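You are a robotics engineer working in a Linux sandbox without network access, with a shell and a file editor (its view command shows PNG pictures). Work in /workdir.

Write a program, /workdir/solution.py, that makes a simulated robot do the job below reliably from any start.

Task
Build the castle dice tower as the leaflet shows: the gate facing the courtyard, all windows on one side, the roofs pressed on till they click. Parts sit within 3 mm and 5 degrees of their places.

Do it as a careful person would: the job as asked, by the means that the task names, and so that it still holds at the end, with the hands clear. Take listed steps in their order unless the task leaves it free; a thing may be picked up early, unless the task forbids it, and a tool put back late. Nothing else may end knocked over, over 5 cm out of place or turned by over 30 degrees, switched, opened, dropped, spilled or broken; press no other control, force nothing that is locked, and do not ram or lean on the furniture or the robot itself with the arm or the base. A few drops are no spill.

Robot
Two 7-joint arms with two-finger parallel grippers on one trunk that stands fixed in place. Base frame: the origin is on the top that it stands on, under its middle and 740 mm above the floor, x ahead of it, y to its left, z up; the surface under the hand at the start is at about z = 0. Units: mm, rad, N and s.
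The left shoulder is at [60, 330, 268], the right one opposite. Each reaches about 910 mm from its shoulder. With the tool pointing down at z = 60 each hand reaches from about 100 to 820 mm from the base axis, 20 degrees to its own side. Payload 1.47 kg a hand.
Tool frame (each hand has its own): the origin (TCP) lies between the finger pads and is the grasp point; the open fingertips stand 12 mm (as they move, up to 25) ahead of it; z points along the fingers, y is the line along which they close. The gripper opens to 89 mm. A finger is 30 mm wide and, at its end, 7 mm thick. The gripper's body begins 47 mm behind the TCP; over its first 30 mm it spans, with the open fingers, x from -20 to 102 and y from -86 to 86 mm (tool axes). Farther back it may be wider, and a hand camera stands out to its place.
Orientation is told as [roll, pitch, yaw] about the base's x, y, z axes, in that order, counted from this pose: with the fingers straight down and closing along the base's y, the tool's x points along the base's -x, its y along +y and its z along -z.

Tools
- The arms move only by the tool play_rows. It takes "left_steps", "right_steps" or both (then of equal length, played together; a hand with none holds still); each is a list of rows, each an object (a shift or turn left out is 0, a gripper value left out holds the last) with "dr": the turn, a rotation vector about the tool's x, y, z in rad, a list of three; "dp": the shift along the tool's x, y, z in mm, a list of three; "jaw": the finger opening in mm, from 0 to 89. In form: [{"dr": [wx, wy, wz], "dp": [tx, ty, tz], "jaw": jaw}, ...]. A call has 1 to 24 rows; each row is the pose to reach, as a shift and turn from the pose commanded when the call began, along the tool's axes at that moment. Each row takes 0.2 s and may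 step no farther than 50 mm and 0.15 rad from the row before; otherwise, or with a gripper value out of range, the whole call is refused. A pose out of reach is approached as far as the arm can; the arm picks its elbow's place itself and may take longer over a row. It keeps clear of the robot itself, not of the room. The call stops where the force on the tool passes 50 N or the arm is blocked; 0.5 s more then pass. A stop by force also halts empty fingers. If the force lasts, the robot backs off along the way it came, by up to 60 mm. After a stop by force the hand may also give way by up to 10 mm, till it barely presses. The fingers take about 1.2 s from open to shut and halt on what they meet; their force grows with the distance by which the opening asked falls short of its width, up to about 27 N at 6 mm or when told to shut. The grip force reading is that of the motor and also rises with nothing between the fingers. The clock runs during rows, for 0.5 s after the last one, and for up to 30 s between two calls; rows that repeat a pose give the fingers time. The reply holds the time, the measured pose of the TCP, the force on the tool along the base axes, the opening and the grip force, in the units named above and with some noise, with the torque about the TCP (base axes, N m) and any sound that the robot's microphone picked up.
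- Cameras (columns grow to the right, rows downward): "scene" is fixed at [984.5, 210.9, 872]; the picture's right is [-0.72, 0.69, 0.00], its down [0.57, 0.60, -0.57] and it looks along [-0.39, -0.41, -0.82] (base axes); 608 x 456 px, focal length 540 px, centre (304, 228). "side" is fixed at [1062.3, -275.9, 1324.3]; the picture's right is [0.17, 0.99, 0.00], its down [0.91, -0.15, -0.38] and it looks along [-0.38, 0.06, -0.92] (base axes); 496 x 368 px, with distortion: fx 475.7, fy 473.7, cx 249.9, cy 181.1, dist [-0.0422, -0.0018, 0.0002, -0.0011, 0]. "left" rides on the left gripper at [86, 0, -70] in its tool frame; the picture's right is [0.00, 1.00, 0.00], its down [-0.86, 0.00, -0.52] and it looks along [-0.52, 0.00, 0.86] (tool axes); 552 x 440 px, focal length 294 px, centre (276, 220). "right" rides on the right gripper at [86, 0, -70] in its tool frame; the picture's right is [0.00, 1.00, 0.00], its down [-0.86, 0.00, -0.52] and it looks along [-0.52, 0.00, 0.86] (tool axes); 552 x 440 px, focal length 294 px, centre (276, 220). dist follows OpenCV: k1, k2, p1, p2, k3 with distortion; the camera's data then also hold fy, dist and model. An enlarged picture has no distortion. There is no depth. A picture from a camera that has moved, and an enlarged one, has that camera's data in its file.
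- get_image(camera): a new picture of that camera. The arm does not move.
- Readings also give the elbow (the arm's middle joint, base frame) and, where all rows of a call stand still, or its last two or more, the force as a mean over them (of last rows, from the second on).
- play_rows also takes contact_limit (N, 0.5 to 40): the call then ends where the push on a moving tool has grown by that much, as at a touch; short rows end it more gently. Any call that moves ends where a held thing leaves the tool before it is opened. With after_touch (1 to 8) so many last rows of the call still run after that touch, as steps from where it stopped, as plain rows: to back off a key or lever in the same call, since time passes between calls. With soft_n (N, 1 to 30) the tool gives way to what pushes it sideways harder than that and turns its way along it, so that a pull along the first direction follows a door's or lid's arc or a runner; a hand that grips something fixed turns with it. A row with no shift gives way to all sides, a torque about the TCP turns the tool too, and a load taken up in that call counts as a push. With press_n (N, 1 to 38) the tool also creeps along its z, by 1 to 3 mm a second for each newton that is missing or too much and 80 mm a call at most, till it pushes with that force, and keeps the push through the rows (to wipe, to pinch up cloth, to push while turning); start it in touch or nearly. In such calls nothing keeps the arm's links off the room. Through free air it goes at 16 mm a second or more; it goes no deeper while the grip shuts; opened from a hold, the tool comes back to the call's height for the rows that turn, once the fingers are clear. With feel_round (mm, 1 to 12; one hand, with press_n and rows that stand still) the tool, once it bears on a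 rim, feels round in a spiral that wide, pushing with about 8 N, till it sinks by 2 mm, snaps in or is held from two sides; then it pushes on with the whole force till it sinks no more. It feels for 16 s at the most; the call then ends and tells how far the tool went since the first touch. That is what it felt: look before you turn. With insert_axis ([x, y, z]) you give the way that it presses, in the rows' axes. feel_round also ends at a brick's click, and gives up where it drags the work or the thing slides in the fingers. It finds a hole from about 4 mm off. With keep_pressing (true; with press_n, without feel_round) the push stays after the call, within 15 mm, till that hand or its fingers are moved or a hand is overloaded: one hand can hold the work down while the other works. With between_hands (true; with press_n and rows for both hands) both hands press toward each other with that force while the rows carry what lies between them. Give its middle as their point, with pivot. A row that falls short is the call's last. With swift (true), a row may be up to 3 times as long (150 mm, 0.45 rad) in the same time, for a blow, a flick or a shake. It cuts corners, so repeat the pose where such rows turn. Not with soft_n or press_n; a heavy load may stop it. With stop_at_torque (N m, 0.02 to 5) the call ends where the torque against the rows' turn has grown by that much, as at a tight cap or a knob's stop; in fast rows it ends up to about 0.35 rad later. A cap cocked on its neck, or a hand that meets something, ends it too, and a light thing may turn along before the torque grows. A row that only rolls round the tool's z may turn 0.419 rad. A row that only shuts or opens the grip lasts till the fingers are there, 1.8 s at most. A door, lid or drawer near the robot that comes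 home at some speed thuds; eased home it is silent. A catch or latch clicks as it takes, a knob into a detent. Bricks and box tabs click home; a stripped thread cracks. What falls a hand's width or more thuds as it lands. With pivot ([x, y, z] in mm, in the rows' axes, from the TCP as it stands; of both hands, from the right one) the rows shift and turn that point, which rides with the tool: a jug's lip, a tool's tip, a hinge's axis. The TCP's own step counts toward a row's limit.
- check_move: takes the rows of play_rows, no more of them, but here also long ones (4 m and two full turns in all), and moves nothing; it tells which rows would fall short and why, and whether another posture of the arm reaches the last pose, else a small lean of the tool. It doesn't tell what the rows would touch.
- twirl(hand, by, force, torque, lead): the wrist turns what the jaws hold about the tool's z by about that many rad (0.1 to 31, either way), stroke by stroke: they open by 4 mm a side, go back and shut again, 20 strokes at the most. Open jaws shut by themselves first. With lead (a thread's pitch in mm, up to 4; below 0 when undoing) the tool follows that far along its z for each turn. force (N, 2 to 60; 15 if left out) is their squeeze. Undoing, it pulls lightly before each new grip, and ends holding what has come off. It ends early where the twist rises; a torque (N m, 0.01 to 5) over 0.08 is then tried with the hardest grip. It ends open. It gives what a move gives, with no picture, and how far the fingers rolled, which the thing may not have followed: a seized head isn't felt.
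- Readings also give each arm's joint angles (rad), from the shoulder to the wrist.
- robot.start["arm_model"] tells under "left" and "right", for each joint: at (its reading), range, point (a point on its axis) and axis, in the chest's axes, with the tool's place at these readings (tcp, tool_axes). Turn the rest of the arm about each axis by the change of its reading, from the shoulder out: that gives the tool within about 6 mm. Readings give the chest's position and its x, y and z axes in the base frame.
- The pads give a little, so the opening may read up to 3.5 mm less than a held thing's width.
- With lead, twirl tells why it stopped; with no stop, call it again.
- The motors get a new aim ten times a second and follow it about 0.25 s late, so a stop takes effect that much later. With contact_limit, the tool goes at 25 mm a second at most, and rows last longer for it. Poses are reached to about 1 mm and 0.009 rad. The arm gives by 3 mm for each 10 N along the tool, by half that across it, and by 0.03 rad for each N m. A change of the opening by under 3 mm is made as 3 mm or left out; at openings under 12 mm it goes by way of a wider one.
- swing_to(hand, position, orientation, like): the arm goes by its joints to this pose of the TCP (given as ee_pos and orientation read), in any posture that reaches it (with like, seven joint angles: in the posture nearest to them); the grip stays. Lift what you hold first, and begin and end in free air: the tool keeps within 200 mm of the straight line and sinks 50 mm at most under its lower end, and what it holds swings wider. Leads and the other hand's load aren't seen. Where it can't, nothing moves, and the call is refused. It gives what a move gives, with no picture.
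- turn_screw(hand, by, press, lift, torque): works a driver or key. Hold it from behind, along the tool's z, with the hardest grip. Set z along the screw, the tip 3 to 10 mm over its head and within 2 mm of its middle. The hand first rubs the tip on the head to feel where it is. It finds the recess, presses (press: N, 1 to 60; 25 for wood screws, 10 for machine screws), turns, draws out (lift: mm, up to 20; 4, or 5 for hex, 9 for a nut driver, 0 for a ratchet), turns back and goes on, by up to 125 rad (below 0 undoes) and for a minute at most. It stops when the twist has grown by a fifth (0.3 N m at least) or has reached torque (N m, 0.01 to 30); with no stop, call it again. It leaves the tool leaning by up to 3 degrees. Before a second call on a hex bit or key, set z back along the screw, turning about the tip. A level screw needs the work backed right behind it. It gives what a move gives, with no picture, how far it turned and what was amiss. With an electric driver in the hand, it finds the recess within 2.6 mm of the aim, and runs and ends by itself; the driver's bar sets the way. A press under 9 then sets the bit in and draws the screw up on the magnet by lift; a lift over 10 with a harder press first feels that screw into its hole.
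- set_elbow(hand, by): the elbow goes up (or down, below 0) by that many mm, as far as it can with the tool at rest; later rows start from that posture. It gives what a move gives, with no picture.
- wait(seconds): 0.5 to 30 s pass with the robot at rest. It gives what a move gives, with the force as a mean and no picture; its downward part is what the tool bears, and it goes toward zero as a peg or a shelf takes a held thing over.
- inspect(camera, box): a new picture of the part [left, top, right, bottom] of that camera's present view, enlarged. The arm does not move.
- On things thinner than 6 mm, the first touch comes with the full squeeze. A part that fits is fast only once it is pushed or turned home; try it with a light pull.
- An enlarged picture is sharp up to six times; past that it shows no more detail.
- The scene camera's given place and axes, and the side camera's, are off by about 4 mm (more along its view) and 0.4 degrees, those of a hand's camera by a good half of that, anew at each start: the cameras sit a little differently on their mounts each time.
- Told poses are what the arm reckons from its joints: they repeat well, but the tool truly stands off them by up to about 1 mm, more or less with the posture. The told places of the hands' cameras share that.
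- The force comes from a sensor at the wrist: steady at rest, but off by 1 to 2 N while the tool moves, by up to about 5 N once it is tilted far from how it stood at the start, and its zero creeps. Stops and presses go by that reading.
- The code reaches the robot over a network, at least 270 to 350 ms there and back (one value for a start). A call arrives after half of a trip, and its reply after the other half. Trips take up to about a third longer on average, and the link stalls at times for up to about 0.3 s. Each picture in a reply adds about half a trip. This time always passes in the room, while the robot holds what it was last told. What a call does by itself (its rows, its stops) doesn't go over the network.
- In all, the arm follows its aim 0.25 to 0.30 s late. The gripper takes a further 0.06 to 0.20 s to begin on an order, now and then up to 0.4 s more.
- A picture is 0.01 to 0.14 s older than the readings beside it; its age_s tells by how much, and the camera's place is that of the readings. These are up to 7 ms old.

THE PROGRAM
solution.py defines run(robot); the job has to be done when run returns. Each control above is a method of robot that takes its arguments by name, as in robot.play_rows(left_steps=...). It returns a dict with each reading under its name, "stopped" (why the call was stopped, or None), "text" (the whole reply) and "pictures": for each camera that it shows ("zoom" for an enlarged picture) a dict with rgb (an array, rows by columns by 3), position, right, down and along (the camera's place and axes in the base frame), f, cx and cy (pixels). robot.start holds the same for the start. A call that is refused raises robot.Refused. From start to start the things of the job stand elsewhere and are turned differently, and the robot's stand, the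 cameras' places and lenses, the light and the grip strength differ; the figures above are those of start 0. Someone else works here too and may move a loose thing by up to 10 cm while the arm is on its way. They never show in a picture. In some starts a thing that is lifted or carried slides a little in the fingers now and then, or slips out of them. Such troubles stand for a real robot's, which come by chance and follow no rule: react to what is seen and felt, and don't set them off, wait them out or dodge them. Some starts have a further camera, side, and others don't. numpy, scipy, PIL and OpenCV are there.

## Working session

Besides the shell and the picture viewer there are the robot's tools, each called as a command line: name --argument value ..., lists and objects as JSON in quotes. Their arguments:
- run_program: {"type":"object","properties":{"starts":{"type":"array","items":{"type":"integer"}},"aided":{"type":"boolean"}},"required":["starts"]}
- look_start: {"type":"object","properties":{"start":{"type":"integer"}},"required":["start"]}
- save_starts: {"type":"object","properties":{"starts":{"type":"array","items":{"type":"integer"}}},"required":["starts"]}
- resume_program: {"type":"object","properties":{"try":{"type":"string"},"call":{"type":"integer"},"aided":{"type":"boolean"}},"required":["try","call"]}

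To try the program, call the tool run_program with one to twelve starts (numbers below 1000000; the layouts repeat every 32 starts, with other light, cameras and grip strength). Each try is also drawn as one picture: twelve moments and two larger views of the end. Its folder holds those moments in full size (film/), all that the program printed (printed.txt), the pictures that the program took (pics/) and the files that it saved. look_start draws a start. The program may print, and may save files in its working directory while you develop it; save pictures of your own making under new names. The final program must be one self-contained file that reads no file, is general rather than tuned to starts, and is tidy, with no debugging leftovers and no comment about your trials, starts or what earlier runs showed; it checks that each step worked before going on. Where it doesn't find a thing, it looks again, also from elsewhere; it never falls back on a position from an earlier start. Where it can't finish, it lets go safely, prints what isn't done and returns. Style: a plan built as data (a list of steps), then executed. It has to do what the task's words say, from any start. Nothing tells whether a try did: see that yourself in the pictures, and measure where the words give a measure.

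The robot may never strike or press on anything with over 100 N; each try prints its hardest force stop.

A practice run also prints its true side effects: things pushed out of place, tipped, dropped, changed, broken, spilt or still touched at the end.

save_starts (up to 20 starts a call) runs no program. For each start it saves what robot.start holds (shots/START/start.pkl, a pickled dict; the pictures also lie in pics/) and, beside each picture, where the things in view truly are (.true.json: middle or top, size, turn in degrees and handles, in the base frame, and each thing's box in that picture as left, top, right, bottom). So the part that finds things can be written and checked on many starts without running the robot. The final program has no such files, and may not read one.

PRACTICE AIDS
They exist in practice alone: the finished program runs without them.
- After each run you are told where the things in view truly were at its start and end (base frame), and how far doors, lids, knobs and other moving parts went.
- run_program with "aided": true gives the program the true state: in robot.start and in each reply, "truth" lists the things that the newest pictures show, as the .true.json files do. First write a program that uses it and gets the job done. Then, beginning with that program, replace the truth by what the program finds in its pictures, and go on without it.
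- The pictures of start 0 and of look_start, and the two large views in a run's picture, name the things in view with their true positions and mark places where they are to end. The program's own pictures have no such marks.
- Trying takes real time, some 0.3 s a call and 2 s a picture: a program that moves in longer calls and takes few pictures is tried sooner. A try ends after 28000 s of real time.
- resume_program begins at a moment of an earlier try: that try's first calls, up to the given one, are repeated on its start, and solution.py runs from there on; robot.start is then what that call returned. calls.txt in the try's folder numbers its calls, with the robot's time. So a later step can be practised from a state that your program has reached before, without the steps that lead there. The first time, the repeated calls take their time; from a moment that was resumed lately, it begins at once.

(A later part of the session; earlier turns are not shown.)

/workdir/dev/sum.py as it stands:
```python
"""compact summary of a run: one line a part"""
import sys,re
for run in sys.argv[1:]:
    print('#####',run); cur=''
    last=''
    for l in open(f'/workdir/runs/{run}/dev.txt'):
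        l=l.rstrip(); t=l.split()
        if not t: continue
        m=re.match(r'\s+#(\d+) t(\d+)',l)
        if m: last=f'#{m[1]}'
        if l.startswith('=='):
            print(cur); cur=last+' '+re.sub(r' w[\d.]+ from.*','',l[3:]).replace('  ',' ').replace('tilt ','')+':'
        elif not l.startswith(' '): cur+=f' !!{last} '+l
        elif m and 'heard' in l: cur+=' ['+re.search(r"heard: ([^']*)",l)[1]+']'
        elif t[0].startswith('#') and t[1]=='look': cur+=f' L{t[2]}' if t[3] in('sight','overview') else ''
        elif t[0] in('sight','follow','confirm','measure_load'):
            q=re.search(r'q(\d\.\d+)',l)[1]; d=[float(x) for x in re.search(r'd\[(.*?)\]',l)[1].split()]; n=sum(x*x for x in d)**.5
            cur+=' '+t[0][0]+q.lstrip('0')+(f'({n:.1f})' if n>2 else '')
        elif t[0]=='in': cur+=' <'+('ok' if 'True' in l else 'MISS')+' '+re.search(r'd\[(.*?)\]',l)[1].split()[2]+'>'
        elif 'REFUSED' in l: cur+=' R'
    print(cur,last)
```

run_program --starts '[128,129,130,131,137,138,144,146,148,149,153,156]'

```text
start 128: the program ran to its end; ended at 878 s after 425 calls; force stops 0; side effects: none; picture: runs/033_start128/film.png
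truly, at the start (base frame, mm): castle courtyard middle [556.0, -203.0, 7.0], turned 81.0 degrees; grey gatehouse middle [491.0, -430.0, 34.0], turned 92.0 degrees; beige storey middle [614.0, -546.0, 28.0], turned 92.0 degrees; purple storey middle [611.0, -426.0, 28.0], turned 92.0 degrees; battlement crown middle [494.0, -550.0, 24.0], turned 92.0 degrees; long rampart middle [650.0, 50.0, 21.0], turned 90.0 degrees; long rampart middle [595.0, 50.0, 21.0], turned 90.0 degrees; short rampart middle [650.0, 170.0, 21.0], turned 180.0 degrees; corner pillar middle [465.0, 0.0, 26.0], turned 90.0 degrees; red pennant middle [465.0, 125.0, 30.0], turned 90.0 degrees; corner pillar middle [465.0, 55.0, 26.0], turned 90.0 degrees; yellow pennant middle [465.0, 190.0, 30.0], turned 90.0 degrees; blue turret roof middle [533.0, 5.0, 17.0], turned 90.0 degrees; blue turret roof middle [511.0, 48.0, 11.0], turned -99.0 degrees; blue turret roof middle [542.0, 94.0, 11.0], turned -59.0 degrees; blue turret roof middle [533.0, 170.0, 17.0], turned 90.0 degrees
truly, at the end (base frame, mm): castle courtyard middle [557.0, -203.0, 7.0], turned 81.0 degrees; grey gatehouse middle [547.0, -266.0, 38.0], turned 81.0 degrees; beige storey middle [547.0, -266.0, 86.0], turned 81.0 degrees; purple storey middle [547.0, -266.0, 128.0], turned 81.0 degrees; battlement crown middle [547.0, -266.0, 166.0], turned 171.0 degrees; long rampart middle [595.0, -191.0, 25.0], turned 81.0 degrees; long rampart middle [524.0, -179.0, 25.0], turned 81.0 degrees; short rampart middle [570.0, -123.0, 25.0], turned -99.0 degrees; corner pillar middle [534.0, -118.0, 30.0], turned 81.0 degrees; red pennant middle [606.0, -119.0, 64.0], turned 82.0 degrees; corner pillar middle [605.0, -129.0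, 30.0], turned 81.0 degrees; yellow pennant middle [536.0, -108.0, 64.0], turned 82.0 degrees; blue turret roof middle [566.0, -291.0, 193.0], turned -24.0 degrees; blue turret roof middle [529.0, -241.0, 193.0], turned 141.0 degrees; blue turret roof middle [522.0, -284.0, 193.0], turned -113.0 degrees; blue turret roof middle [573.0, -247.0, 193.0], turned -118.0 degrees
The castle is built.
peak MB 425 cpu 144

start 129: the program ran to its end; ended at 711 s after 261 calls; force stops 0; side effects: none; picture: runs/033_start129/film.png
truly, at the start (base frame, mm): castle courtyard middle [461.0, -43.0, 7.0], turned 71.0 degrees; grey gatehouse middle [591.0, -241.0, 34.0], turned 131.0 degrees; beige storey middle [760.0, -254.0, 28.0], turned 131.0 degrees; purple storey middle [682.0, -163.0, 28.0], turned 131.0 degrees; battlement crown middle [669.0, -332.0, 24.0], turned 131.0 degrees; long rampart middle [354.0, 206.0, 21.0], turned 130.0 degrees; long rampart middle [312.0, 171.0, 21.0], turned 130.0 degrees; short rampart middle [277.0, 298.0, 21.0], turned -140.0 degrees; corner pillar middle [245.0, 48.0, 26.0], turned 130.0 degrees; red pennant middle [164.0, 144.0, 30.0], turned 130.0 degrees; corner pillar middle [210.0, 90.0, 26.0], turned 130.0 degrees; yellow pennant middle [122.0, 194.0, 30.0], turned 130.0 degrees; blue turret roof middle [294.0, 96.0, 17.0], turned 130.0 degrees; blue turret roof middle [258.0, 138.0, 17.0], turned 130.0 degrees; blue turret roof middle [206.0, 173.0, 11.0], turned 69.0 degrees; blue turret roof middle [187.0, 222.0, 17.0], turned 130.0 degrees
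truly, at the end (base frame, mm): castle courtyard middle [461.0, -43.0, 7.0], turned 71.0 degrees; grey gatehouse middle [440.0, -104.0, 38.0], turned 71.0 degrees; beige storey middle [440.0, -104.0, 86.0], turned 71.0 degrees; purple storey middle [440.0, -104.0, 128.0], turned 71.0 degrees; battlement crown middle [439.0, -103.0, 166.0], turned 71.0 degrees; long rampart middle [433.0, -13.0, 25.0], turned 71.0 degrees; long rampart middle [501.0, -37.0, 25.0], turned -109.0 degrees; short rampart middle [487.0, 34.0, 25.0], turned -109.0 degrees; corner pillar middle [521.0, 22.0, 30.0], turned 71.0 degrees; red pennant middle [163.0, 144.0, 30.0], turned 130.0 degrees; corner pillar middle [453.0, 46.0, 30.0], turned 161.0 degrees; yellow pennant middle [122.0, 194.0, 30.0], turned 130.0 degrees; blue turret roof middle [293.0, 95.0, 17.0], turned 130.0 degrees; blue turret roof middle [258.0, 138.0, 17.0], turned 130.0 degrees; blue turret roof middle [453.0, -131.0, 195.0], turned -76.0 degrees; blue turret roof middle [187.0, 222.0, 17.0], turned 130.0 degrees
fetch: the right arm finds no clear way
set_down: the right arm finds no clear way
set_down: the right arm finds no clear way
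set_down: the right arm finds no clear way
set_down: the right arm finds no clear way
set_down: the right arm finds no clear way
check: the right arm finds no clear way
fetch: the right arm finds no clear way
check: the right arm finds no clear way
seek: the right arm cannot get out of the way
fetch: the right arm finds no clear way
check: the right arm finds no clear way
seek: the right arm cannot get out of the way
fetch: the right arm finds no clear way
check: the right arm finds no clear way
seek: the right arm cannot get out of the way
fetch: the right arm finds no clear way
check: the right arm finds no clear way
seek: the right arm cannot get out of the way
fetch: the right arm finds no clear way
check: the right arm finds no clear way
seek: the right arm cannot get out of the way
fetch: the right arm finds no clear way
check: the right arm finds no clear way
seek: the right arm cannot get out of the way
fetch: the right arm finds no clear way
check: the right arm finds no clear way
seek: the right arm cannot get out of the way
fetch: the right arm finds no clear way
check: the right arm finds no clear way
seek: the right arm cannot get out of the way
fetch: the right arm finds no clear way
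check: the right arm finds no clear way
seek: the right arm cannot get out of the way
fetch: the right arm cannot get out of the way
check: the right arm finds no clear way
seek: the right arm cannot get out of the way
fetch: the right arm cannot get out of the way
check: the right arm finds no clear way
seek: the right arm cannot get out of the way
park: the right arm cannot get out of the way
Not done: fetch roof, press roof, fetch red pennant, turn red pennant, fetch yellow pennant, turn yellow pennant, check castle
peak MB 483 cpu 416

start 130: the program ran to its end; ended at 861 s after 416 calls; force stops 0; side effects: none; picture: runs/033_start130/film.png
truly, at the start (base frame, mm): castle courtyard middle [519.0, -167.0, 7.0], turned 155.0 degrees; grey gatehouse middle [491.0, -446.0, 34.0], turned 94.0 degrees; beige storey middle [620.0, -556.0, 28.0], turned 94.0 degrees; purple storey middle [610.0, -437.0, 28.0], turned 94.0 degrees; battlement crown middle [500.0, -566.0, 24.0], turned 94.0 degrees; long rampart middle [650.0, 50.0, 21.0], turned 90.0 degrees; long rampart middle [595.0, 50.0, 21.0], turned 90.0 degrees; short rampart middle [650.0, 170.0, 21.0], turned 180.0 degrees; corner pillar middle [465.0, 0.0, 26.0], turned 90.0 degrees; red pennant middle [465.0, 126.0, 30.0], turned 90.0 degrees; corner pillar middle [465.0, 55.0, 26.0], turned 90.0 degrees; yellow pennant middle [465.0, 191.0, 30.0], turned 90.0 degrees; blue turret roof middle [533.0, 5.0, 17.0], turned 90.0 degrees; blue turret roof middle [559.0, 73.0, 11.0], turned 76.0 degrees; blue turret roof middle [533.0, 115.0, 17.0], turned 90.0 degrees; blue turret roof middle [533.0, 170.0, 17.0], turned 90.0 degrees
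truly, at the end (base frame, mm): castle courtyard middle [519.0, -167.0, 7.0], turned 155.0 degrees; grey gatehouse middle [578.0, -194.0, 38.0], turned 155.0 degrees; beige storey middle [578.0, -194.0, 86.0], turned 155.0 degrees; purple storey middle [578.0, -193.0, 128.0], turned 156.0 degrees; battlement crown middle [578.0, -194.0, 166.0], turned 156.0 degrees; long rampart middle [487.0, -192.0, 25.0], turned 155.0 degrees; long rampart middle [517.0, -126.0, 25.0], turned 155.0 degrees; short rampart middle [446.0, -133.0, 25.0], turned 155.0 degrees; corner pillar middle [461.0, -100.0, 30.0], turned 65.0 degrees; red pennant middle [451.0, -96.0, 64.0], turned 156.0 degrees; corner pillar middle [431.0, -166.0, 30.0], turned 65.0 degrees; yellow pennant middle [421.0, -161.0, 64.0], turned 157.0 degrees; blue turret roof middle [589.0, -223.0, 193.0], turned 125.0 degrees; blue turret roof middle [567.0, -164.0, 193.0], turned 94.0 degrees; blue turret roof middle [607.0, -183.0, 193.0], turned -55.0 degrees; blue turret roof middle [549.0, -204.0, 193.0], turned -99.0 degrees
The castle is built.
peak MB 371 cpu 128

start 131: the program ran to its end; ended at 840 s after 397 calls; force stops 0; side effects: none; picture: runs/033_start131/film.png
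truly, at the start (base frame, mm): castle courtyard middle [520.0, -181.0, 7.0], turned -140.0 degrees; grey gatehouse middle [488.0, -425.0, 34.0], turned 88.0 degrees; beige storey middle [605.0, -549.0, 28.0], turned 88.0 degrees; purple storey middle [608.0, -429.0, 28.0], turned 88.0 degrees; battlement crown middle [485.0, -545.0, 24.0], turned 88.0 degrees; long rampart middle [644.0, 48.0, 21.0], turned 88.0 degrees; long rampart middle [589.0, 50.0, 21.0], turned 88.0 degrees; short rampart middle [647.0, 168.0, 21.0], turned 178.0 degrees; corner pillar middle [458.0, 3.0, 26.0], turned 88.0 degrees; red pennant middle [461.0, 129.0, 30.0], turned 88.0 degrees; corner pillar middle [459.0, 58.0, 26.0], turned 88.0 degrees; yellow pennant middle [463.0, 194.0, 30.0], turned 88.0 degrees; blue turret roof middle [526.0, 6.0, 17.0], turned 88.0 degrees; blue turret roof middle [527.0, 61.0, 17.0], turned 88.0 degrees; blue turret roof middle [514.0, 103.0, 11.0], turned 93.0 degrees; blue turret roof middle [531.0, 171.0, 17.0], turned 88.0 degrees
truly, at the end (base frame, mm): castle courtyard middle [520.0, -181.0, 7.0], turned -140.0 degrees; grey gatehouse middle [569.0, -139.0, 38.0], turned -140.0 degrees; beige storey middle [570.0, -139.0, 86.0], turned -140.0 degrees; purple storey middle [570.0, -140.0, 128.0], turned -140.0 degrees; battlement crown middle [570.0, -140.0, 166.0], turned 130.0 degrees; long rampart middle [529.0, -220.0, 25.0], turned -140.0 degrees; long rampart middle [483.0, -165.0, 25.0], turned -140.0 degrees; short rampart middle [458.0, -233.0, 25.0], turned 40.0 degrees; corner pillar middle [435.0, -205.0, 30.0], turned -140.0 degrees; red pennant middle [426.0, -212.0, 64.0], turned -140.0 degrees; corner pillar middle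 [482.0, -260.0, 30.0], turned 130.0 degrees; yellow pennant middle [473.0, -267.0, 64.0], turned -141.0 degrees; blue turret roof middle [573.0, -109.0, 193.0], turned 24.0 degrees; blue turret roof middle [601.0, -143.0, 193.0], turned -66.0 degrees; blue turret roof middle [567.0, -171.0, 193.0], turned -111.0 degrees; blue turret roof middle [539.0, -137.0, 193.0], turned 159.0 degrees
The castle is built.
peak MB 364 cpu 124

start 137: the program ran to its end; ended at 857 s after 414 calls; force stops 0; side effects: none; picture: runs/033_start137/film.png
truly, at the start (base frame, mm): castle courtyard middle [516.0, -173.0, 7.0], turned -164.0 degrees; grey gatehouse middle [490.0, -448.0, 34.0], turned 93.0 degrees; beige storey middle [617.0, -561.0, 28.0], turned 93.0 degrees; purple storey middle [610.0, -441.0, 28.0], turned 93.0 degrees; battlement crown middle [498.0, -568.0, 24.0], turned 93.0 degrees; long rampart middle [649.0, 61.0, 21.0], turned 93.0 degrees; long rampart middle [594.0, 58.0, 21.0], turned 93.0 degrees; short rampart middle [642.0, 180.0, 21.0], turned -177.0 degrees; corner pillar middle [467.0, 1.0, 26.0], turned 93.0 degrees; red pennant middle [460.0, 126.0, 30.0], turned 93.0 degrees; corner pillar middle [464.0, 56.0, 26.0], turned 93.0 degrees; yellow pennant middle [457.0, 191.0, 30.0], turned 93.0 degrees; blue turret roof middle [534.0, 10.0, 17.0], turned 93.0 degrees; blue turret roof middle [531.0, 64.0, 17.0], turned 93.0 degrees; blue turret roof middle [541.0, 135.0, 11.0], turned 144.0 degrees; blue turret roof middle [526.0, 174.0, 17.0], turned 93.0 degrees
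truly, at the end (base frame, mm): castle courtyard middle [516.0, -173.0, 7.0], turned -164.0 degrees; grey gatehouse middle [578.0, -156.0, 38.0], turned -164.0 degrees; beige storey middle [578.0, -156.0, 86.0], turned -164.0 degrees; purple storey middle [579.0, -156.0, 128.0], turned -165.0 degrees; battlement crown middle [579.0, -156.0, 166.0], turned 105.0 degrees; long rampart middle [508.0, -212.0, 25.0], turned 16.0 degrees; long rampart middle [488.0, -143.0, 25.0], turned -164.0 degrees; short rampart middle [438.0, -194.0, 25.0], turned 16.0 degrees; corner pillar middle [448.0, -229.0, 30.0], turned -73.0 degrees; red pennant middle [418.0, -163.0, 64.0], turned -165.0 degrees; corner pillar middle [429.0, -160.0, 30.0], turned 105.0 degrees; yellow pennant middle [437.0, -232.0, 64.0], turned -163.0 degrees; blue turret roof middle [606.0, -171.0, 193.0], turned 91.0 degrees; blue turret roof middle [551.0, -140.0, 193.0], turned 77.0 degrees; blue turret roof middle [563.0, -183.0, 193.0], turned -97.0 degrees; blue turret roof middle [594.0, -129.0, 193.0], turned -29.0 degrees
The castle is built.
peak MB 347 cpu 130

start 138: the program ran to its end; ended at 1081 s after 497 calls; force stops 0; side effects: none; picture: runs/033_start138/film.png
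truly, at the start (base frame, mm): castle courtyard middle [544.0, -186.0, 7.0], turned -162.0 degrees; grey gatehouse middle [492.0, -460.0, 34.0], turned 96.0 degrees; beige storey middle [624.0, -566.0, 28.0], turned 96.0 degrees; purple storey middle [612.0, -447.0, 28.0], turned 96.0 degrees; battlement crown middle [505.0, -579.0, 24.0], turned 96.0 degrees; long rampart middle [656.0, 59.0, 21.0], turned 88.0 degrees; long rampart middle [601.0, 61.0, 21.0], turned 88.0 degrees; short rampart middle [661.0, 179.0, 21.0], turned 178.0 degrees; corner pillar middle [469.0, 17.0, 26.0], turned 88.0 degrees; red pennant middle [474.0, 142.0, 30.0], turned 88.0 degrees; corner pillar middle [471.0, 72.0, 26.0], turned 88.0 degrees; yellow pennant middle [477.0, 207.0, 30.0], turned 88.0 degrees; blue turret roof middle [537.0, 19.0, 17.0], turned 88.0 degrees; blue turret roof middle [535.0, 71.0, 11.0], turned 74.0 degrees; blue turret roof middle [527.0, 138.0, 11.0], turned 44.0 degrees; blue turret roof middle [544.0, 184.0, 17.0], turned 88.0 degrees
truly, at the end (base frame, mm): castle courtyard middle [545.0, -185.0, 7.0], turned -162.0 degrees; grey gatehouse middle [606.0, -166.0, 38.0], turned -162.0 degrees; beige storey middle [606.0, -166.0, 86.0], turned -162.0 degrees; purple storey middle [606.0, -166.0, 128.0], turned -162.0 degrees; battlement crown middle [606.0, -166.0, 166.0], turned 18.0 degrees; long rampart middle [537.0, -226.0, 25.0], turned -162.0 degrees; long rampart middle [516.0, -157.0, 25.0], turned -162.0 degrees; short rampart middle [467.0, -210.0, 25.0], turned 18.0 degrees; corner pillar middle [479.0, -244.0, 30.0], turned 108.0 degrees; red pennant middle [447.0, -179.0, 64.0], turned -160.0 degrees; corner pillar middle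 [457.0, -176.0, 30.0], turned -162.0 degrees; yellow pennant middle [469.0, -247.0, 64.0], turned -163.0 degrees; blue turret roof middle [634.0, -180.0, 193.0], turned 118.0 degrees; blue turret roof middle [620.0, -138.0, 193.0], turned 92.0 degrees; blue turret roof middle [578.0, -151.0, 193.0], turned 123.0 degrees; blue turret roof middle [592.0, -193.0, 193.0], turned 152.0 degrees
fetch: the pillar slipped out of the fingers
fetch: the gatehouse slipped out of the fingers
The castle is built.
peak MB 366 cpu 208

start 144: the program ran to its end; ended at 851 s after 397 calls; force stops 0; side effects: none; picture: runs/033_start144/film.png
truly, at the start (base frame, mm): castle courtyard middle [546.0, -180.0, 7.0], turned -178.0 degrees; grey gatehouse middle [490.0, -442.0, 34.0], turned 98.0 degrees; beige storey middle [625.0, -544.0, 28.0], turned 98.0 degrees; purple storey middle [609.0, -425.0, 28.0], turned 98.0 degrees; battlement crown middle [506.0, -560.0, 24.0], turned 98.0 degrees; long rampart middle [650.0, 50.0, 21.0], turned 90.0 degrees; long rampart middle [595.0, 50.0, 21.0], turned 90.0 degrees; short rampart middle [650.0, 170.0, 21.0], turned 180.0 degrees; corner pillar middle [465.0, 0.0, 26.0], turned 90.0 degrees; red pennant middle [465.0, 125.0, 30.0], turned 90.0 degrees; corner pillar middle [465.0, 55.0, 26.0], turned 90.0 degrees; yellow pennant middle [465.0, 190.0, 30.0], turned 90.0 degrees; blue turret roof middle [533.0, 5.0, 17.0], turned 90.0 degrees; blue turret roof middle [502.0, 69.0, 11.0], turned 150.0 degrees; blue turret roof middle [560.0, 56.0, 11.0], turned -13.0 degrees; blue turret roof middle [533.0, 170.0, 17.0], turned 90.0 degrees
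truly, at the end (base frame, mm): castle courtyard middle [546.0, -180.0, 7.0], turned -178.0 degrees; grey gatehouse middle [610.0, -178.0, 38.0], turned -178.0 degrees; beige storey middle [611.0, -177.0, 86.0], turned -178.0 degrees; purple storey middle [611.0, -177.0, 128.0], turned -178.0 degrees; battlement crown middle [611.0, -177.0, 166.0], turned -88.0 degrees; long rampart middle [529.0, -217.0, 25.0], turned -178.0 degrees; long rampart middle [526.0, -145.0, 25.0], turned -178.0 degrees; short rampart middle [465.0, -183.0, 25.0], turned 2.0 degrees; corner pillar middle [464.0, -148.0, 30.0], turned 2.0 degrees; red pennant middle [453.0, -148.0, 64.0], turned -179.0 degrees; corner pillar middle [467.0, -219.0, 30.0], turned 2.0 degrees; yellow pennant middle [456.0, -219.0, 64.0], turned -177.0 degrees; blue turret roof middle [632.0, -154.0, 193.0], turned 62.0 degrees; blue turret roof middle [588.0, -156.0, 193.0], turned 120.0 degrees; blue turret roof middle [590.0, -200.0, 193.0], turned -118.0 degrees; blue turret roof middle [634.0, -198.0, 193.0], turned 91.0 degrees
The castle is built.
peak MB 359 cpu 128

start 146: the program ran to its end; ended at 911 s after 430 calls; force stops 0; side effects: none; picture: runs/033_start146/film.png
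truly, at the start (base frame, mm): castle courtyard middle [534.0, -201.0, 7.0], turned -33.0 degrees; grey gatehouse middle [509.0, -402.0, 34.0], turned 82.0 degrees; beige storey middle [610.0, -538.0, 28.0], turned 82.0 degrees; purple storey middle [627.0, -419.0, 28.0], turned 82.0 degrees; battlement crown middle [491.0, -520.0, 24.0], turned 82.0 degrees; long rampart middle [655.0, 61.0, 21.0], turned 93.0 degrees; long rampart middle [600.0, 57.0, 21.0], turned 93.0 degrees; short rampart middle [648.0, 180.0, 21.0], turned -177.0 degrees; corner pillar middle [473.0, 0.0, 26.0], turned 93.0 degrees; red pennant middle [465.0, 125.0, 30.0], turned 93.0 degrees; corner pillar middle [470.0, 55.0, 26.0], turned 93.0 degrees; yellow pennant middle [462.0, 190.0, 30.0], turned 93.0 degrees; blue turret roof middle [540.0, 9.0, 17.0], turned 93.0 degrees; blue turret roof middle [537.0, 64.0, 17.0], turned 93.0 degrees; blue turret roof middle [551.0, 112.0, 11.0], turned -131.0 degrees; blue turret roof middle [531.0, 174.0, 17.0], turned 93.0 degrees
truly, at the end (base frame, mm): castle courtyard middle [534.0, -201.0, 7.0], turned -33.0 degrees; grey gatehouse middle [481.0, -166.0, 38.0], turned -33.0 degrees; beige storey middle [481.0, -167.0, 86.0], turned -33.0 degrees; purple storey middle [481.0, -167.0, 128.0], turned -33.0 degrees; battlement crown middle [481.0, -167.0, 166.0], turned 57.0 degrees; long rampart middle [570.0, -181.0, 25.0], turned 147.0 degrees; long rampart middle [530.0, -242.0, 25.0], turned 147.0 degrees; short rampart middle [603.0, -245.0, 25.0], turned 147.0 degrees; corner pillar middle [583.0, -276.0, 30.0], turned 147.0 degrees; red pennant middle [592.0, -281.0, 64.0], turned -34.0 degrees; corner pillar middle [622.0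, -215.0, 30.0], turned 147.0 degrees; yellow pennant middle [631.0, -221.0, 64.0], turned -31.0 degrees; blue turret roof middle [511.0, -160.0, 193.0], turned 38.0 degrees; blue turret roof middle [487.0, -197.0, 193.0], turned 133.0 degrees; blue turret roof middle [474.0, -136.0, 193.0], turned 87.0 degrees; blue turret roof middle [450.0, -173.0, 193.0], turned -162.0 degrees
fetch: the fingers did not get hold of the roof
The castle is built.
peak MB 477 cpu 135

start 148: the program ran to its end; ended at 1011 s after 485 calls; force stops 0; side effects: none; picture: runs/033_start148/film.png
truly, at the start (base frame, mm): castle courtyard middle [534.0, -193.0, 7.0], turned 52.0 degrees; grey gatehouse middle [492.0, -446.0, 34.0], turned 87.0 degrees; beige storey middle [606.0, -572.0, 28.0], turned 87.0 degrees; purple storey middle [612.0, -452.0, 28.0], turned 87.0 degrees; battlement crown middle [486.0, -566.0, 24.0], turned 87.0 degrees; long rampart middle [650.0, 50.0, 21.0], turned 90.0 degrees; long rampart middle [595.0, 50.0, 21.0], turned 90.0 degrees; short rampart middle [650.0, 170.0, 21.0], turned 180.0 degrees; corner pillar middle [465.0, 0.0, 26.0], turned 90.0 degrees; red pennant middle [465.0, 125.0, 30.0], turned 90.0 degrees; corner pillar middle [465.0, 55.0, 26.0], turned 90.0 degrees; yellow pennant middle [465.0, 190.0, 30.0], turned 90.0 degrees; blue turret roof middle [533.0, 5.0, 17.0], turned 90.0 degrees; blue turret roof middle [533.0, 60.0, 17.0], turned 90.0 degrees; blue turret roof middle [559.0, 118.0, 11.0], turned -33.0 degrees; blue turret roof middle [533.0, 170.0, 17.0], turned 90.0 degrees
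truly, at the end (base frame, mm): castle courtyard middle [534.0, -193.0, 7.0], turned 52.0 degrees; grey gatehouse middle [495.0, -243.0, 38.0], turned 52.0 degrees; beige storey middle [495.0, -243.0, 86.0], turned 52.0 degrees; purple storey middle [495.0, -243.0, 128.0], turned 52.0 degrees; battlement crown middle [495.0, -243.0, 166.0], turned 52.0 degrees; long rampart middle [517.0, -156.0, 25.0], turned 52.0 degrees; long rampart middle [574.0, -200.0, 25.0], turned 52.0 degrees; short rampart middle [584.0, -129.0, 25.0], turned -128.0 degrees; corner pillar middle [556.0, -107.0, 30.0], turned 52.0 degrees; red pennant middle [619.0, -142.0, 64.0], turned 51.0 degrees; corner pillar middle [612.0, -151.0, 30.0], turned 52.0 degrees; yellow pennant middle [562.0, -98.0, 64.0], turned 52.0 degrees; blue turret roof middle [499.0, -274.0, 193.0], turned 27.0 degrees; blue turret roof middle [526.0, -240.0, 193.0], turned -8.0 degrees; blue turret roof middle [491.0, -213.0, 193.0], turned 111.0 degrees; blue turret roof middle [464.0, -247.0, 193.0], turned 128.0 degrees
The castle is built.
peak MB 413 cpu 164

start 149: the program ran to its end; ended at 863 s after 410 calls; force stops 0; side effects: none; picture: runs/033_start149/film.png
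truly, at the start (base frame, mm): castle courtyard middle [556.0, -209.0, 7.0], turned 34.0 degrees; grey gatehouse middle [484.0, -413.0, 34.0], turned 90.0 degrees; beige storey middle [604.0, -533.0, 28.0], turned 90.0 degrees; purple storey middle [604.0, -413.0, 28.0], turned 90.0 degrees; battlement crown middle [484.0, -533.0, 24.0], turned 90.0 degrees; long rampart middle [657.0, 49.0, 21.0], turned 87.0 degrees; long rampart middle [603.0, 52.0, 21.0], turned 87.0 degrees; short rampart middle [663.0, 169.0, 21.0], turned 177.0 degrees; corner pillar middle [470.0, 8.0, 26.0], turned 87.0 degrees; red pennant middle [476.0, 133.0, 30.0], turned 87.0 degrees; corner pillar middle [473.0, 63.0, 26.0], turned 87.0 degrees; yellow pennant middle [479.0, 198.0, 30.0], turned 87.0 degrees; blue turret roof middle [539.0, 10.0, 17.0], turned 87.0 degrees; blue turret roof middle [581.0, 56.0, 11.0], turned -10.0 degrees; blue turret roof middle [570.0, 125.0, 11.0], turned -149.0 degrees; blue turret roof middle [546.0, 175.0, 17.0], turned 87.0 degrees
truly, at the end (base frame, mm): castle courtyard middle [557.0, -208.0, 7.0], turned 34.0 degrees; grey gatehouse middle [504.0, -244.0, 38.0], turned 34.0 degrees; beige storey middle [504.0, -244.0, 86.0], turned 34.0 degrees; purple storey middle [504.0, -244.0, 128.0], turned 34.0 degrees; battlement crown middle [504.0, -244.0, 166.0], turned 124.0 degrees; long rampart middle [593.0, -227.0, 25.0], turned -146.0 degrees; long rampart middle [552.0, -167.0, 25.0], turned -146.0 degrees; short rampart middle [624.0, -162.0, 25.0], turned -145.0 degrees; corner pillar middle [603.0, -133.0, 30.0], turned 124.0 degrees; red pennant middle [653.0, -186.0, 64.0], turned 33.0 degrees; corner pillar middle [644.0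, -191.0, 30.0], turned 124.0 degrees; yellow pennant middle [612.0, -126.0, 64.0], turned 33.0 degrees; blue turret roof middle [535.0, -250.0, 193.0], turned -55.0 degrees; blue turret roof middle [510.0, -213.0, 193.0], turned 94.0 degrees; blue turret roof middle [498.0, -274.0, 193.0], turned -85.0 degrees; blue turret roof middle [474.0, -238.0, 193.0], turned 93.0 degrees
The castle is built.
peak MB 434 cpu 145

start 153: the program ran to its end; ended at 1005 s after 478 calls; force stops 0; side effects: none; picture: runs/033_start153/film.png
truly, at the start (base frame, mm): castle courtyard middle [472.0, 5.0, 7.0], turned 5.0 degrees; grey gatehouse middle [586.0, -239.0, 34.0], turned 133.0 degrees; beige storey middle [755.0, -244.0, 28.0], turned 133.0 degrees; purple storey middle [672.0, -156.0, 28.0], turned 134.0 degrees; battlement crown middle [668.0, -326.0, 24.0], turned 134.0 degrees; long rampart middle [357.0, 215.0, 21.0], turned 133.0 degrees; long rampart middle [316.0, 178.0, 21.0], turned 133.0 degrees; short rampart middle [276.0, 304.0, 21.0], turned -137.0 degrees; corner pillar middle [254.0, 53.0, 26.0], turned 133.0 degrees; red pennant middle [169.0, 146.0, 30.0], turned 132.0 degrees; corner pillar middle [217.0, 94.0, 26.0], turned 133.0 degrees; yellow pennant middle [125.0, 194.0, 30.0], turned 132.0 degrees; blue turret roof middle [301.0, 103.0, 17.0], turned 133.0 degrees; blue turret roof middle [225.0, 170.0, 11.0], turned 2.0 degrees; blue turret roof middle [265.0, 225.0, 11.0], turned -36.0 degrees; blue turret roof middle [189.0, 224.0, 17.0], turned 133.0 degrees
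truly, at the end (base frame, mm): castle courtyard middle [472.0, 5.0, 7.0], turned 5.0 degrees; grey gatehouse middle [409.0, 0.0, 38.0], turned 5.0 degrees; beige storey middle [409.0, 0.0, 86.0], turned 5.0 degrees; purple storey middle [409.0, 0.0, 128.0], turned 5.0 degrees; battlement crown middle [409.0, 0.0, 166.0], turned -85.0 degrees; long rampart middle [494.0, -29.0, 25.0], turned -175.0 degrees; long rampart middle [487.0, 43.0, 25.0], turned 5.0 degrees; short rampart middle [553.0, 13.0, 25.0], turned -175.0 degrees; corner pillar middle [549.0, 48.0, 30.0], turned -175.0 degrees; red pennant middle [566.0, -22.0, 64.0], turned 5.0 degrees; corner pillar middle [556.0, -23.0, 30.0], turned 5.0 degrees; yellow pennant middle [560.0, 50.0, 64.0], turned 5.0 degrees; blue turret roof middle [429.0, 24.0, 193.0], turned 5.0 degrees; blue turret roof middle [433.0, -20.0, 193.0], turned -26.0 degrees; blue turret roof middle [385.0, 20.0, 193.0], turned 155.0 degrees; blue turret roof middle [389.0, -24.0, 193.0], turned -164.0 degrees
fetch: the right arm finds no clear way
set_down: the right arm finds no clear way
set_down: the right arm finds no clear way
set_down: the right arm finds no clear way
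set_down: the right arm finds no clear way
set_down: the right arm finds no clear way
check: the right arm finds no clear way
The castle is built.
peak MB 442 cpu 186

start 156: the program ran to its end; ended at 928 s after 438 calls; force stops 0; side effects: none; picture: runs/033_start156/film.png
truly, at the start (base frame, mm): castle courtyard middle [463.0, -55.0, 7.0], turned -143.0 degrees; grey gatehouse middle [554.0, -224.0, 34.0], turned 136.0 degrees; beige storey middle [724.0, -220.0, 28.0], turned 136.0 degrees; purple storey middle [637.0, -137.0, 28.0], turned 136.0 degrees; battlement crown middle [641.0, -307.0, 24.0], turned 136.0 degrees; long rampart middle [354.0, 212.0, 21.0], turned 135.0 degrees; long rampart middle [315.0, 173.0, 21.0], turned 135.0 degrees; short rampart middle [269.0, 297.0, 21.0], turned -135.0 degrees; corner pillar middle [258.0, 46.0, 26.0], turned 135.0 degrees; red pennant middle [169.0, 135.0, 30.0], turned 135.0 degrees; corner pillar middle [219.0, 85.0, 26.0], turned 135.0 degrees; yellow pennant middle [123.0, 181.0, 30.0], turned 135.0 degrees; blue turret roof middle [303.0, 98.0, 17.0], turned 135.0 degrees; blue turret roof middle [251.0, 115.0, 11.0], turned -45.0 degrees; blue turret roof middle [253.0, 240.0, 11.0], turned 46.0 degrees; blue turret roof middle [186.0, 214.0, 17.0], turned 135.0 degrees
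truly, at the end (base frame, mm): castle courtyard middle [463.0, -55.0, 7.0], turned -143.0 degrees; grey gatehouse middle [514.0, -17.0, 38.0], turned -143.0 degrees; beige storey middle [515.0, -17.0, 86.0], turned -143.0 degrees; purple storey middle [515.0, -17.0, 128.0], turned -143.0 degrees; battlement crown middle [515.0, -17.0, 166.0], turned -143.0 degrees; long rampart middle [469.0, -96.0, 25.0], turned 37.0 degrees; long rampart middle [426.0, -37.0, 25.0], turned -143.0 degrees; short rampart middle [398.0, -103.0, 25.0], turned -143.0 degrees; corner pillar middle [377.0, -75.0, 30.0], turned 126.0 degrees; red pennant middle [368.0, -82.0, 64.0], turned -143.0 degrees; corner pillar middle [420.0, -132.0, 30.0], turned -53.0 degrees; yellow pennant middle [411.0, -138.0, 64.0], turned -143.0 degrees; blue turret roof middle [511.0, -48.0, 193.0], turned -8.0 degrees; blue turret roof middle [484.0, -13.0, 193.0], turned -175.0 degrees; blue turret roof middle [519.0, 14.0, 193.0], turned 68.0 degrees; blue turret roof middle [546.0, -22.0, 193.0], turned -112.0 degrees
The castle is built.
peak MB 382 cpu 153
```

```bash
cd /workdir; python dev/sum.py 033_start129 033_start153 033_start138 033_start146 | cut -c1-330; grep -n "no clear way" runs/033_start129/dev.txt | head -1; n=$(grep -n "no clear way" runs/033_start129/dev.txt | head -1 | cut -d: -f1); sed -n "$((n-22)),$((n+14))p" runs/033_start129/dev.txt | cut -c1-220; grep leaflet runs/033_start{129,153}/dev.txt
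```

```text
##### 033_start129
 L0 L2 L5
#15 pillar right c0.3 1>0: L16 s.86 m.78 f.98 <ok -6.83> f.96 c.77
#48 pillar right c0.0 0>0: L19 s.82 m.80 f.96 <ok -6.16> f.97 c.83
#69 short rampart right c0.3 7>8: L22 s.77(2.1) m.74 f.96 <ok -5.62> f.95 c.80
#93 long rampart right c0.0 0>0: L25 s.89 m.73 f.99 <ok -6.28> f.94 c.96
#114 long rampart right c0.0 0>0: L28 s.94 m.71 f.92 <ok -6.23> f.93 c.95
#136 gatehouse right c0.1 0>0: L31 s.05(4.2)
#139 gatehouse right c0.0 0>0: L32 s1.00 m.90 f.94 <ok -6.1> f.91 c.99
#159 beige storey right c1.2 15>15: L35 s.98 m.89 f.95 <ok -5.89> f.82 c.98
#178 purple storey right c0.0 0>0: L38 s.98 m.84 f.99 <ok -6.1> f.98 c.99
#198 crown right c0.0 0>0: L41 s.90 m.78 f1.00 <ok -6.11> f1.00 c.85
#217 roof right c4.3 27>90: L44 s.82(5.8)
#222 roof right c4.1 27>90: L45 s.79 m.65 f.71 m.62 f.86 <ok -4.08> f.85 c.81
#243 roof right c1.8 7>7: L49 s.78(2.1) !!#253 fetch: the right arm finds no clear way !!#253 set_down: the right arm finds no clear way !!#253 set_down: the right arm finds no clear way !!#253 set_down: the right arm finds no clear way !!#253 set_down: the right arm finds no clear way !!#253 set_down: the right arm finds no cle
#259 roof NO WAY:
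#259 PUSH [-14.29 -4.54  0. ] from [215.64 225.92 29.92] 0: !!#260 fetch: the right arm finds no clear way !!#260 check: the right arm finds no clear way !!#260 seek: the right arm cannot get out of the way
#260 roof right c0.2 0>0: !!#260 fetch: the right arm finds no clear way !!#260 check: the right arm finds no clear way !!#260 seek: the right arm cannot get out of the way
#260 roof right c0.2 0>0: !!#260 fetch: the right arm finds no clear way !!#260 check: the right arm finds no clear way !!#260 seek: the right arm cannot get out of the way
#260 roof right c0.2 0>0: !!#260 fetch: the right arm finds no clear way !!#260 check: the right arm finds no clear way !!#260 seek: the right arm cannot get out of the way
#260 roof right c0.2 0>0: !!#260 fetch: the right arm finds no clear way !!#260 check: the right arm finds no clear way !!#260 seek: the right arm cannot get out of the way
#260 roof right c0.2 0>0: !!#260 fetch: the right arm finds no clear way !!#260 check: the right arm finds no clear way !!#260 seek: the right arm cannot get out of the way
#260 roof right c0.2 0>0: !!#260 fetch: the right arm finds no clear way !!#260 check: the right arm finds no clear way !!#260 seek: the right arm cannot get out of the way
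#260 roof right c0.6 0>0: !!#260 fetch: the right arm finds no clear way !!#260 check: the right arm finds no clear way !!#260 seek: the right arm cannot get out of the way
#260 roof right c0.6 0>0: !!#260 fetch: the right arm finds no clear way !!#260 check: the right arm finds no clear way !!#260 seek: the right arm cannot get out of the way
#260 roof left c1.2 7>8: !!#261 fetch: the right arm cannot get out of the way !!#261 check: the right arm finds no clear way !!#261 seek: the right arm cannot get out of the way
#261 roof left c1.2 7>8: !!#261 fetch: the right arm cannot get out of the way !!#261 check: the right arm finds no clear way !!#261 seek: the right arm cannot get out of the way !!#261 park: the right arm cannot get out of the way !!#261 Not done: fetch roof, press roof, fetch red pennant, turn red pennant, fetch yellow pennant
##### 033_start153
 L0 L2 L4
#14 pillar right c0.3 0>0: L15 s.86 m.82 f.97 <ok -6.75> f.97 c.74
#46 pillar right c0.0 0>0: L18 s.82 m.81 f.96 <ok -6.37> f.95 c.79
#67 short rampart right c0.0 0>0: L21 s.93 m.66 f.99 <ok -5.63> f.97 c.94
#90 long rampart right c0.0 0>0: L24 s.94 m.74 f1.00 <ok -6.26> f.97 c.97
#111 long rampart right c0.0 0>0: L27 s.94 m.77 f.99 <MISS 1.7> m.72 f.96 <ok -6.02> f.96 c.98
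#148 gatehouse right c0.0 0>0: L31 s.96
#151 gatehouse right c0.1 0>0: L32 s1.00 m.85 f.94 <ok -5.63> f.70 c.94
#171 beige storey right c0.4 0>0: L35 s1.00 m.79 f.99 <ok -5.83> f.82 c.99
#193 purple storey right c0.1 0>0: L38 s1.00 m.80 f.98 <ok -5.96> f.96 c.98
#213 crown right c0.1 0>0: L41 s.95 m.86 f1.00 <ok -6.36> f.94 c.90
#233 roof right c3.7 34>82: L44 s.72(2.6) s.82 R m.65 f.85 m.67 f.91 <MISS 0.49> m.76 f.89 <ok -3.52> f.80 c.93
#265 roof right c3.9 56>60: L49 s.93(2.1) m.73 f.79 m.77 f.74 <ok -4.77> f.73 c.87
#288 roof right c1.4 7>7: L53 s.79(2.2) !!#297 fetch: the right arm finds no clear way !!#297 set_down: the right arm finds no clear way !!#297 set_down: the right arm finds no clear way !!#297 set_down: the right arm finds no clear way !!#297 set_down: the right arm finds no clear way !!#297 set_down: the right arm finds no cle
#303 roof right c1.4 8>7: L55 s.78 m.60 f.91 m.63 f.83 <ok -4.47> f.93 c.74
#322 roof right c0.4 0>0: L59 s.84(2.7) m.72 f.87 m.69 f.86 <ok -4.2> f.88 c.85 [snap] [snap] [snap] [snap]
#376 red pennant right c1.5 3>0: L63 s.77(2.9) m.49 f.77 m.57 f.77 <ok -13.68> f.75 c.72
#396 turn 60.7 right c0.8 by 61 0: f.69 c.72 f.78 c.74
#408 yellow pennant right c2.4 19>23: L69 s.72(4.1) s.79(3.0) m.47 f.80 m.39 f.83 <MISS -1.31> m.42 f.79 <MISS -1.58> m.37 f.78 <MISS -1.07> m.43 f.77 <MISS -0.07> m.57 f.72 <ok -13.43> f.77 c.58
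#458 turn 58.2 right c0.8 by 58 0: f.66 c.68 f.81 c.73 f.86 !!#477 The castle is built. !!#477 peak MB 442 cpu 186 #477
##### 033_start138
 L0 L2 L5 L16 L18 L21
#39 pillar left c0.0 0>0: L24 s.83 m.73 f.92 !!#56 fetch: the pillar slipped out of the fingers L26
#58 pillar left c0.0 0>0: L28 s.68(3.1) s.68 m.55 f.96 <ok -7.15> f.97 c.66
#80 pillar right c0.3 0>0: L31 s.88 m.47 f1.00 <ok -4.61> f.99 c.76
#105 short rampart left c0.3 0>0: L34 s.87 m.59 f.94 <ok -6.8> f.94 c.75
#128 long rampart left c0.0 0>0: L37 s.92 m.71 f.88 <ok -6.36> f.93 c.87
#149 long rampart left c0.9 15>15: L40 s.94 m.57(2.7) f.83 <ok -6.61> f.87 c.89
#172 gatehouse right c0.3 0>0: L43 s1.00 !!#183 fetch: the gatehouse slipped out of the fingers f.97 L45
#188 gatehouse right c0.4 0>0: L46 s.95 m.91 f.88 <ok -5.66> f.85 c.97
#210 beige storey right c0.0 0>0: L49 s.99 m.84 f.96 <ok -5.87> f.86 c.98
#232 purple storey right c0.0 0>0: L52 s.98 m.32 f.99 <ok -6.22> f1.00 c.99
#251 crown right c0.0 0>0: L55 s.92 m.78 f.98 <ok -5.89> f.95 c.89
#271 roof left c3.8 35>82: L58 s.78(3.6) m.78 f.70 m.74 f.71 <ok -3.7> f.68 c.81
#295 roof left c3.7 35>83: L62 s.84(3.9)
#301 roof left c3.7 34>83: L63 s.80 R m.60 f.79 m.69 f.75 <ok -3.89> f.73 c.83
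#323 roof right c0.5 0>0: L67 s.80 m.73 f.88 m.70 f.88 <MISS -5.41> m.40 f.90 <MISS -5.3> m.39 f.90 <MISS -1.09> m.68 f.90 <MISS -5.48> m.44 f.89 <MISS -5.34> m.38 f.89 <ok -5.03> f.86 c.72
#385 roof right c1.2 7>7: L76 s.72 s.78 m.77 f.84 m.80 f.88 <ok -4.53> f.89 c.71 [snap] [snap] [snap] [snap]
#443 red pennant left c0.7 2>0: L80 s.83 m.61 f.69 m.59 f.58 <ok -14.19> f.63 c.75
#464 yellow pennant left c1.1 18>15: L84 s.85 m.50 f.72 m.50 f.59 <ok -13.8> f.73 c.64 f.84 !!#496 The castle is built. !!#496 peak MB 366 cpu 208 #496
##### 033_start146
 L0 L2 L4
#14 pillar right c0.3 0>0: L14 s.91 m.68 f1.00 <ok -6.32> f.98 c.91
#47 pillar right c0.0 0>0: L17 s.97 m.68 f.99 <ok -6.38> f.97 c.84
#67 short rampart RELAY left c0.3 0>0: L20 s.88 m.55
#85 short rampart right c0.3 0>0: L22 s.88 m.69 f.99 <ok -6.05> f.90 c.92
#106 long rampart right c0.3 8>7: L25 s.94(2.1) m.85 f1.00 <ok -6.38> f.99 c.95
#127 long rampart left c0.7 8>8: L28 s.95 m.71 f.95 <ok -5.89> f.95 c.96
#150 gatehouse right c0.6 0>0: L31 s1.00 m.88 f.88(2.2) <ok -5.39> f.90 c.91
#172 beige storey right c0.3 0>0: L34 s1.00 m.28 f.99 <ok -5.84> f.87 c.99
#191 purple storey right c0.3 0>0: L37 s1.00 m.84 f.99 <ok -6.25> f.97 c.99
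#211 crown right c0.1 0>0: L40 s.93 m.84 f1.00 <ok -6.32> f.85 c.90
#230 roof right c3.8 57>60: L43 s.91
#235 roof right c3.9 49>68: L44 s.92 m.82 f.83(2.7) m.84 f.87 <MISS -1.32> m.79 f.91 <ok -4.86> f.80 c.95
#264 roof right c0.2 0>0: L49 s.78(2.2) m.74 f.91 m.75 f.91 <ok -4.33> f.92 c.79
#286 roof left c0.5 0>0: L53 s.78 m.75 f.89 m.70 f.77 <ok -5.12> f.88 c.70
#309 roof left c0.4 0>0: L57 s.74 !!#321 fetch: the fingers did not get hold of the roof f.95 L59
#327 roof right c0.2 0>0: L61 s.76 m.79 f.88(2.7) m.75 f.92 <ok -3.71> f.94 c.85 [snap] [snap] [snap] [snap]
#382 red pennant right c0.4 2>0: L65 s.78(3.1) m.67 f.84 m.63 f.87 <ok -13.99> f.84 c.72
#402 yellow pennant right c0.4 3>0: L69 s.78(3.3) m.63 f.81 m.55 f.82 <ok -14.16> f.79 c.66 f.93 !!#430 The castle is built. !!#430 peak MB 477 cpu 135 #430
461:fetch: the right arm finds no clear way
    #240 t575 r play_ aim<drop_in n3 {'contact_limit': 4.0} p[ 462.  -148.6  195.1] F[-0.2  0.1  0. ] o20.4  
         rel d[-0.05 -0.04  4.03] r[-0.12 -0.69  0.06]
    #241 t578 r play_ drop_in<build_in n17 {'contact_limit': 6} p[ 461.9 -148.6  186.8] F[-0.2 -0.2  2.1] o20.4  stopped in row 14 (right hand): the force on the tool changed by as much as was asked; the
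         rel d[-0.14  0.04 -4.08] r[ 0.14 -0.18 -0.34]
   in roof attempt 0 True d[-0.14  0.04 -4.08] r[ 0.14 -0.18 -0.34]
    #242 t580 r play_ jaw<release n1  p[ 461.  -148.4  186.8] F[-0.1 -0.1  0.1] o29.6  
    #243 t582 r play_ release<build_in n4  p[ 461.2 -147.6  241.5] F[-0.1  0.1 -0.2] o29.6  
    #245 look 48 confirm
      follow crown q0.85 d[-0.31  0.55 -0.21] r[ 0.  -0.  -0.1]
      confirm roof q0.81 d[ 0.48 -0.38  1.42] r[ 0.03 -0.02  0.22]
   snapshot 245
== roof  right c1.8 tilt 7>7 w21 from [187.74 220.66   4.01] h-88.8 l0.0 to [425.32 -75.44 180.76] h41.4 l0.1 (3s)
    #246 t592 r play_ move<travel n7  p[ 462.  -148.4  391.6] F[-0.4  0.1 -0.1] o29.6  
    #247 t598 r swing move<travel n1  p[187.9 219.3  85.8] F[ 0.   0.  -0.1] o29.6  
    #249 look 49 sight
      sight roof q0.78 d[-1.43  1.47  0.5 ] r[0.08 0.04 0.48]
      search roof 1s 0.76@186,222 0.27@187,218L 0.17@193,224L 0.16@190,215L 0.14@180,218L 0.14@183,215L
      seen roof [186.28 222.1    3.35] h1.6 l0.1
    #250 t603 r play_ take<fetch n3  p[186.1 221.4  70.2] F[-0.2  0.2  0. ] o32.3  
    #251 t606 r play_ take<fetch n12 {'contact_limit': 5} p[186.2 221.9  30.7] F[0.  0.  0.2] o32.3  
    #252 t608 r play_ jaw<take n1  p[185.9 221.9  31.1] F[-1.2 -0.1  1.1] o20.7  
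    #253 t610 r play_ fetch<attempt n4  p[185.4 222.1  86.4] F[-0.1  0.  -0.2] o20.7  
fetch: the right arm finds no clear way
set_down: the right arm finds no clear way
set_down: the right arm finds no clear way
set_down: the right arm finds no clear way
set_down: the right arm finds no clear way
set_down: the right arm finds no clear way
    #255 look 50 set_down
      measure_load roof q0.61 d[-0.01 -0.   -0.06] r[ 0.   -0.11  0.04]
      wide q0.51 d[-0.03  0.01 -0.1 ] r[ 0.03 -0.2   0.07]
      holds d[-0.01 -0.   -0.06] r[ 0.   -0.11  0.04] in tool [ 3.19  0.01 27.63]
    #256 t639 r play_ aim<set_down n11 {'contact_limit': 4.0} p[185.2 221.9  45.9] F[-0.2 -0.1 -0.1] o20.7  
    #257 t644 r play_ set_down<let_go n23 {'contact_limit': 2} p[186.3 222.5  31.1] F[-0.3 -0.1  0.1] o20.7  stopped in row 18 (right hand): the force on the tool changed by as much as was asked; the
    #258 t646 r play_ jaw<release n1  p[186.3 222.5  31. ] F[-0.2  0.   0.1] o28.9  
    #259 t647 r play_ release<set_down n4  p[186.4 221.9  86.1] F[ 0.   0.1 -0.2] o28.9  
check: the right arm finds no clear way
runs/033_start129/dev.txt:   leaflet 0 [ 304.17 -178.1     0.  ] h36.0 l0.0
runs/033_start153/dev.txt:   leaflet 1 [ 342.52 -125.23    0.  ] h42.0 l0.0
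```

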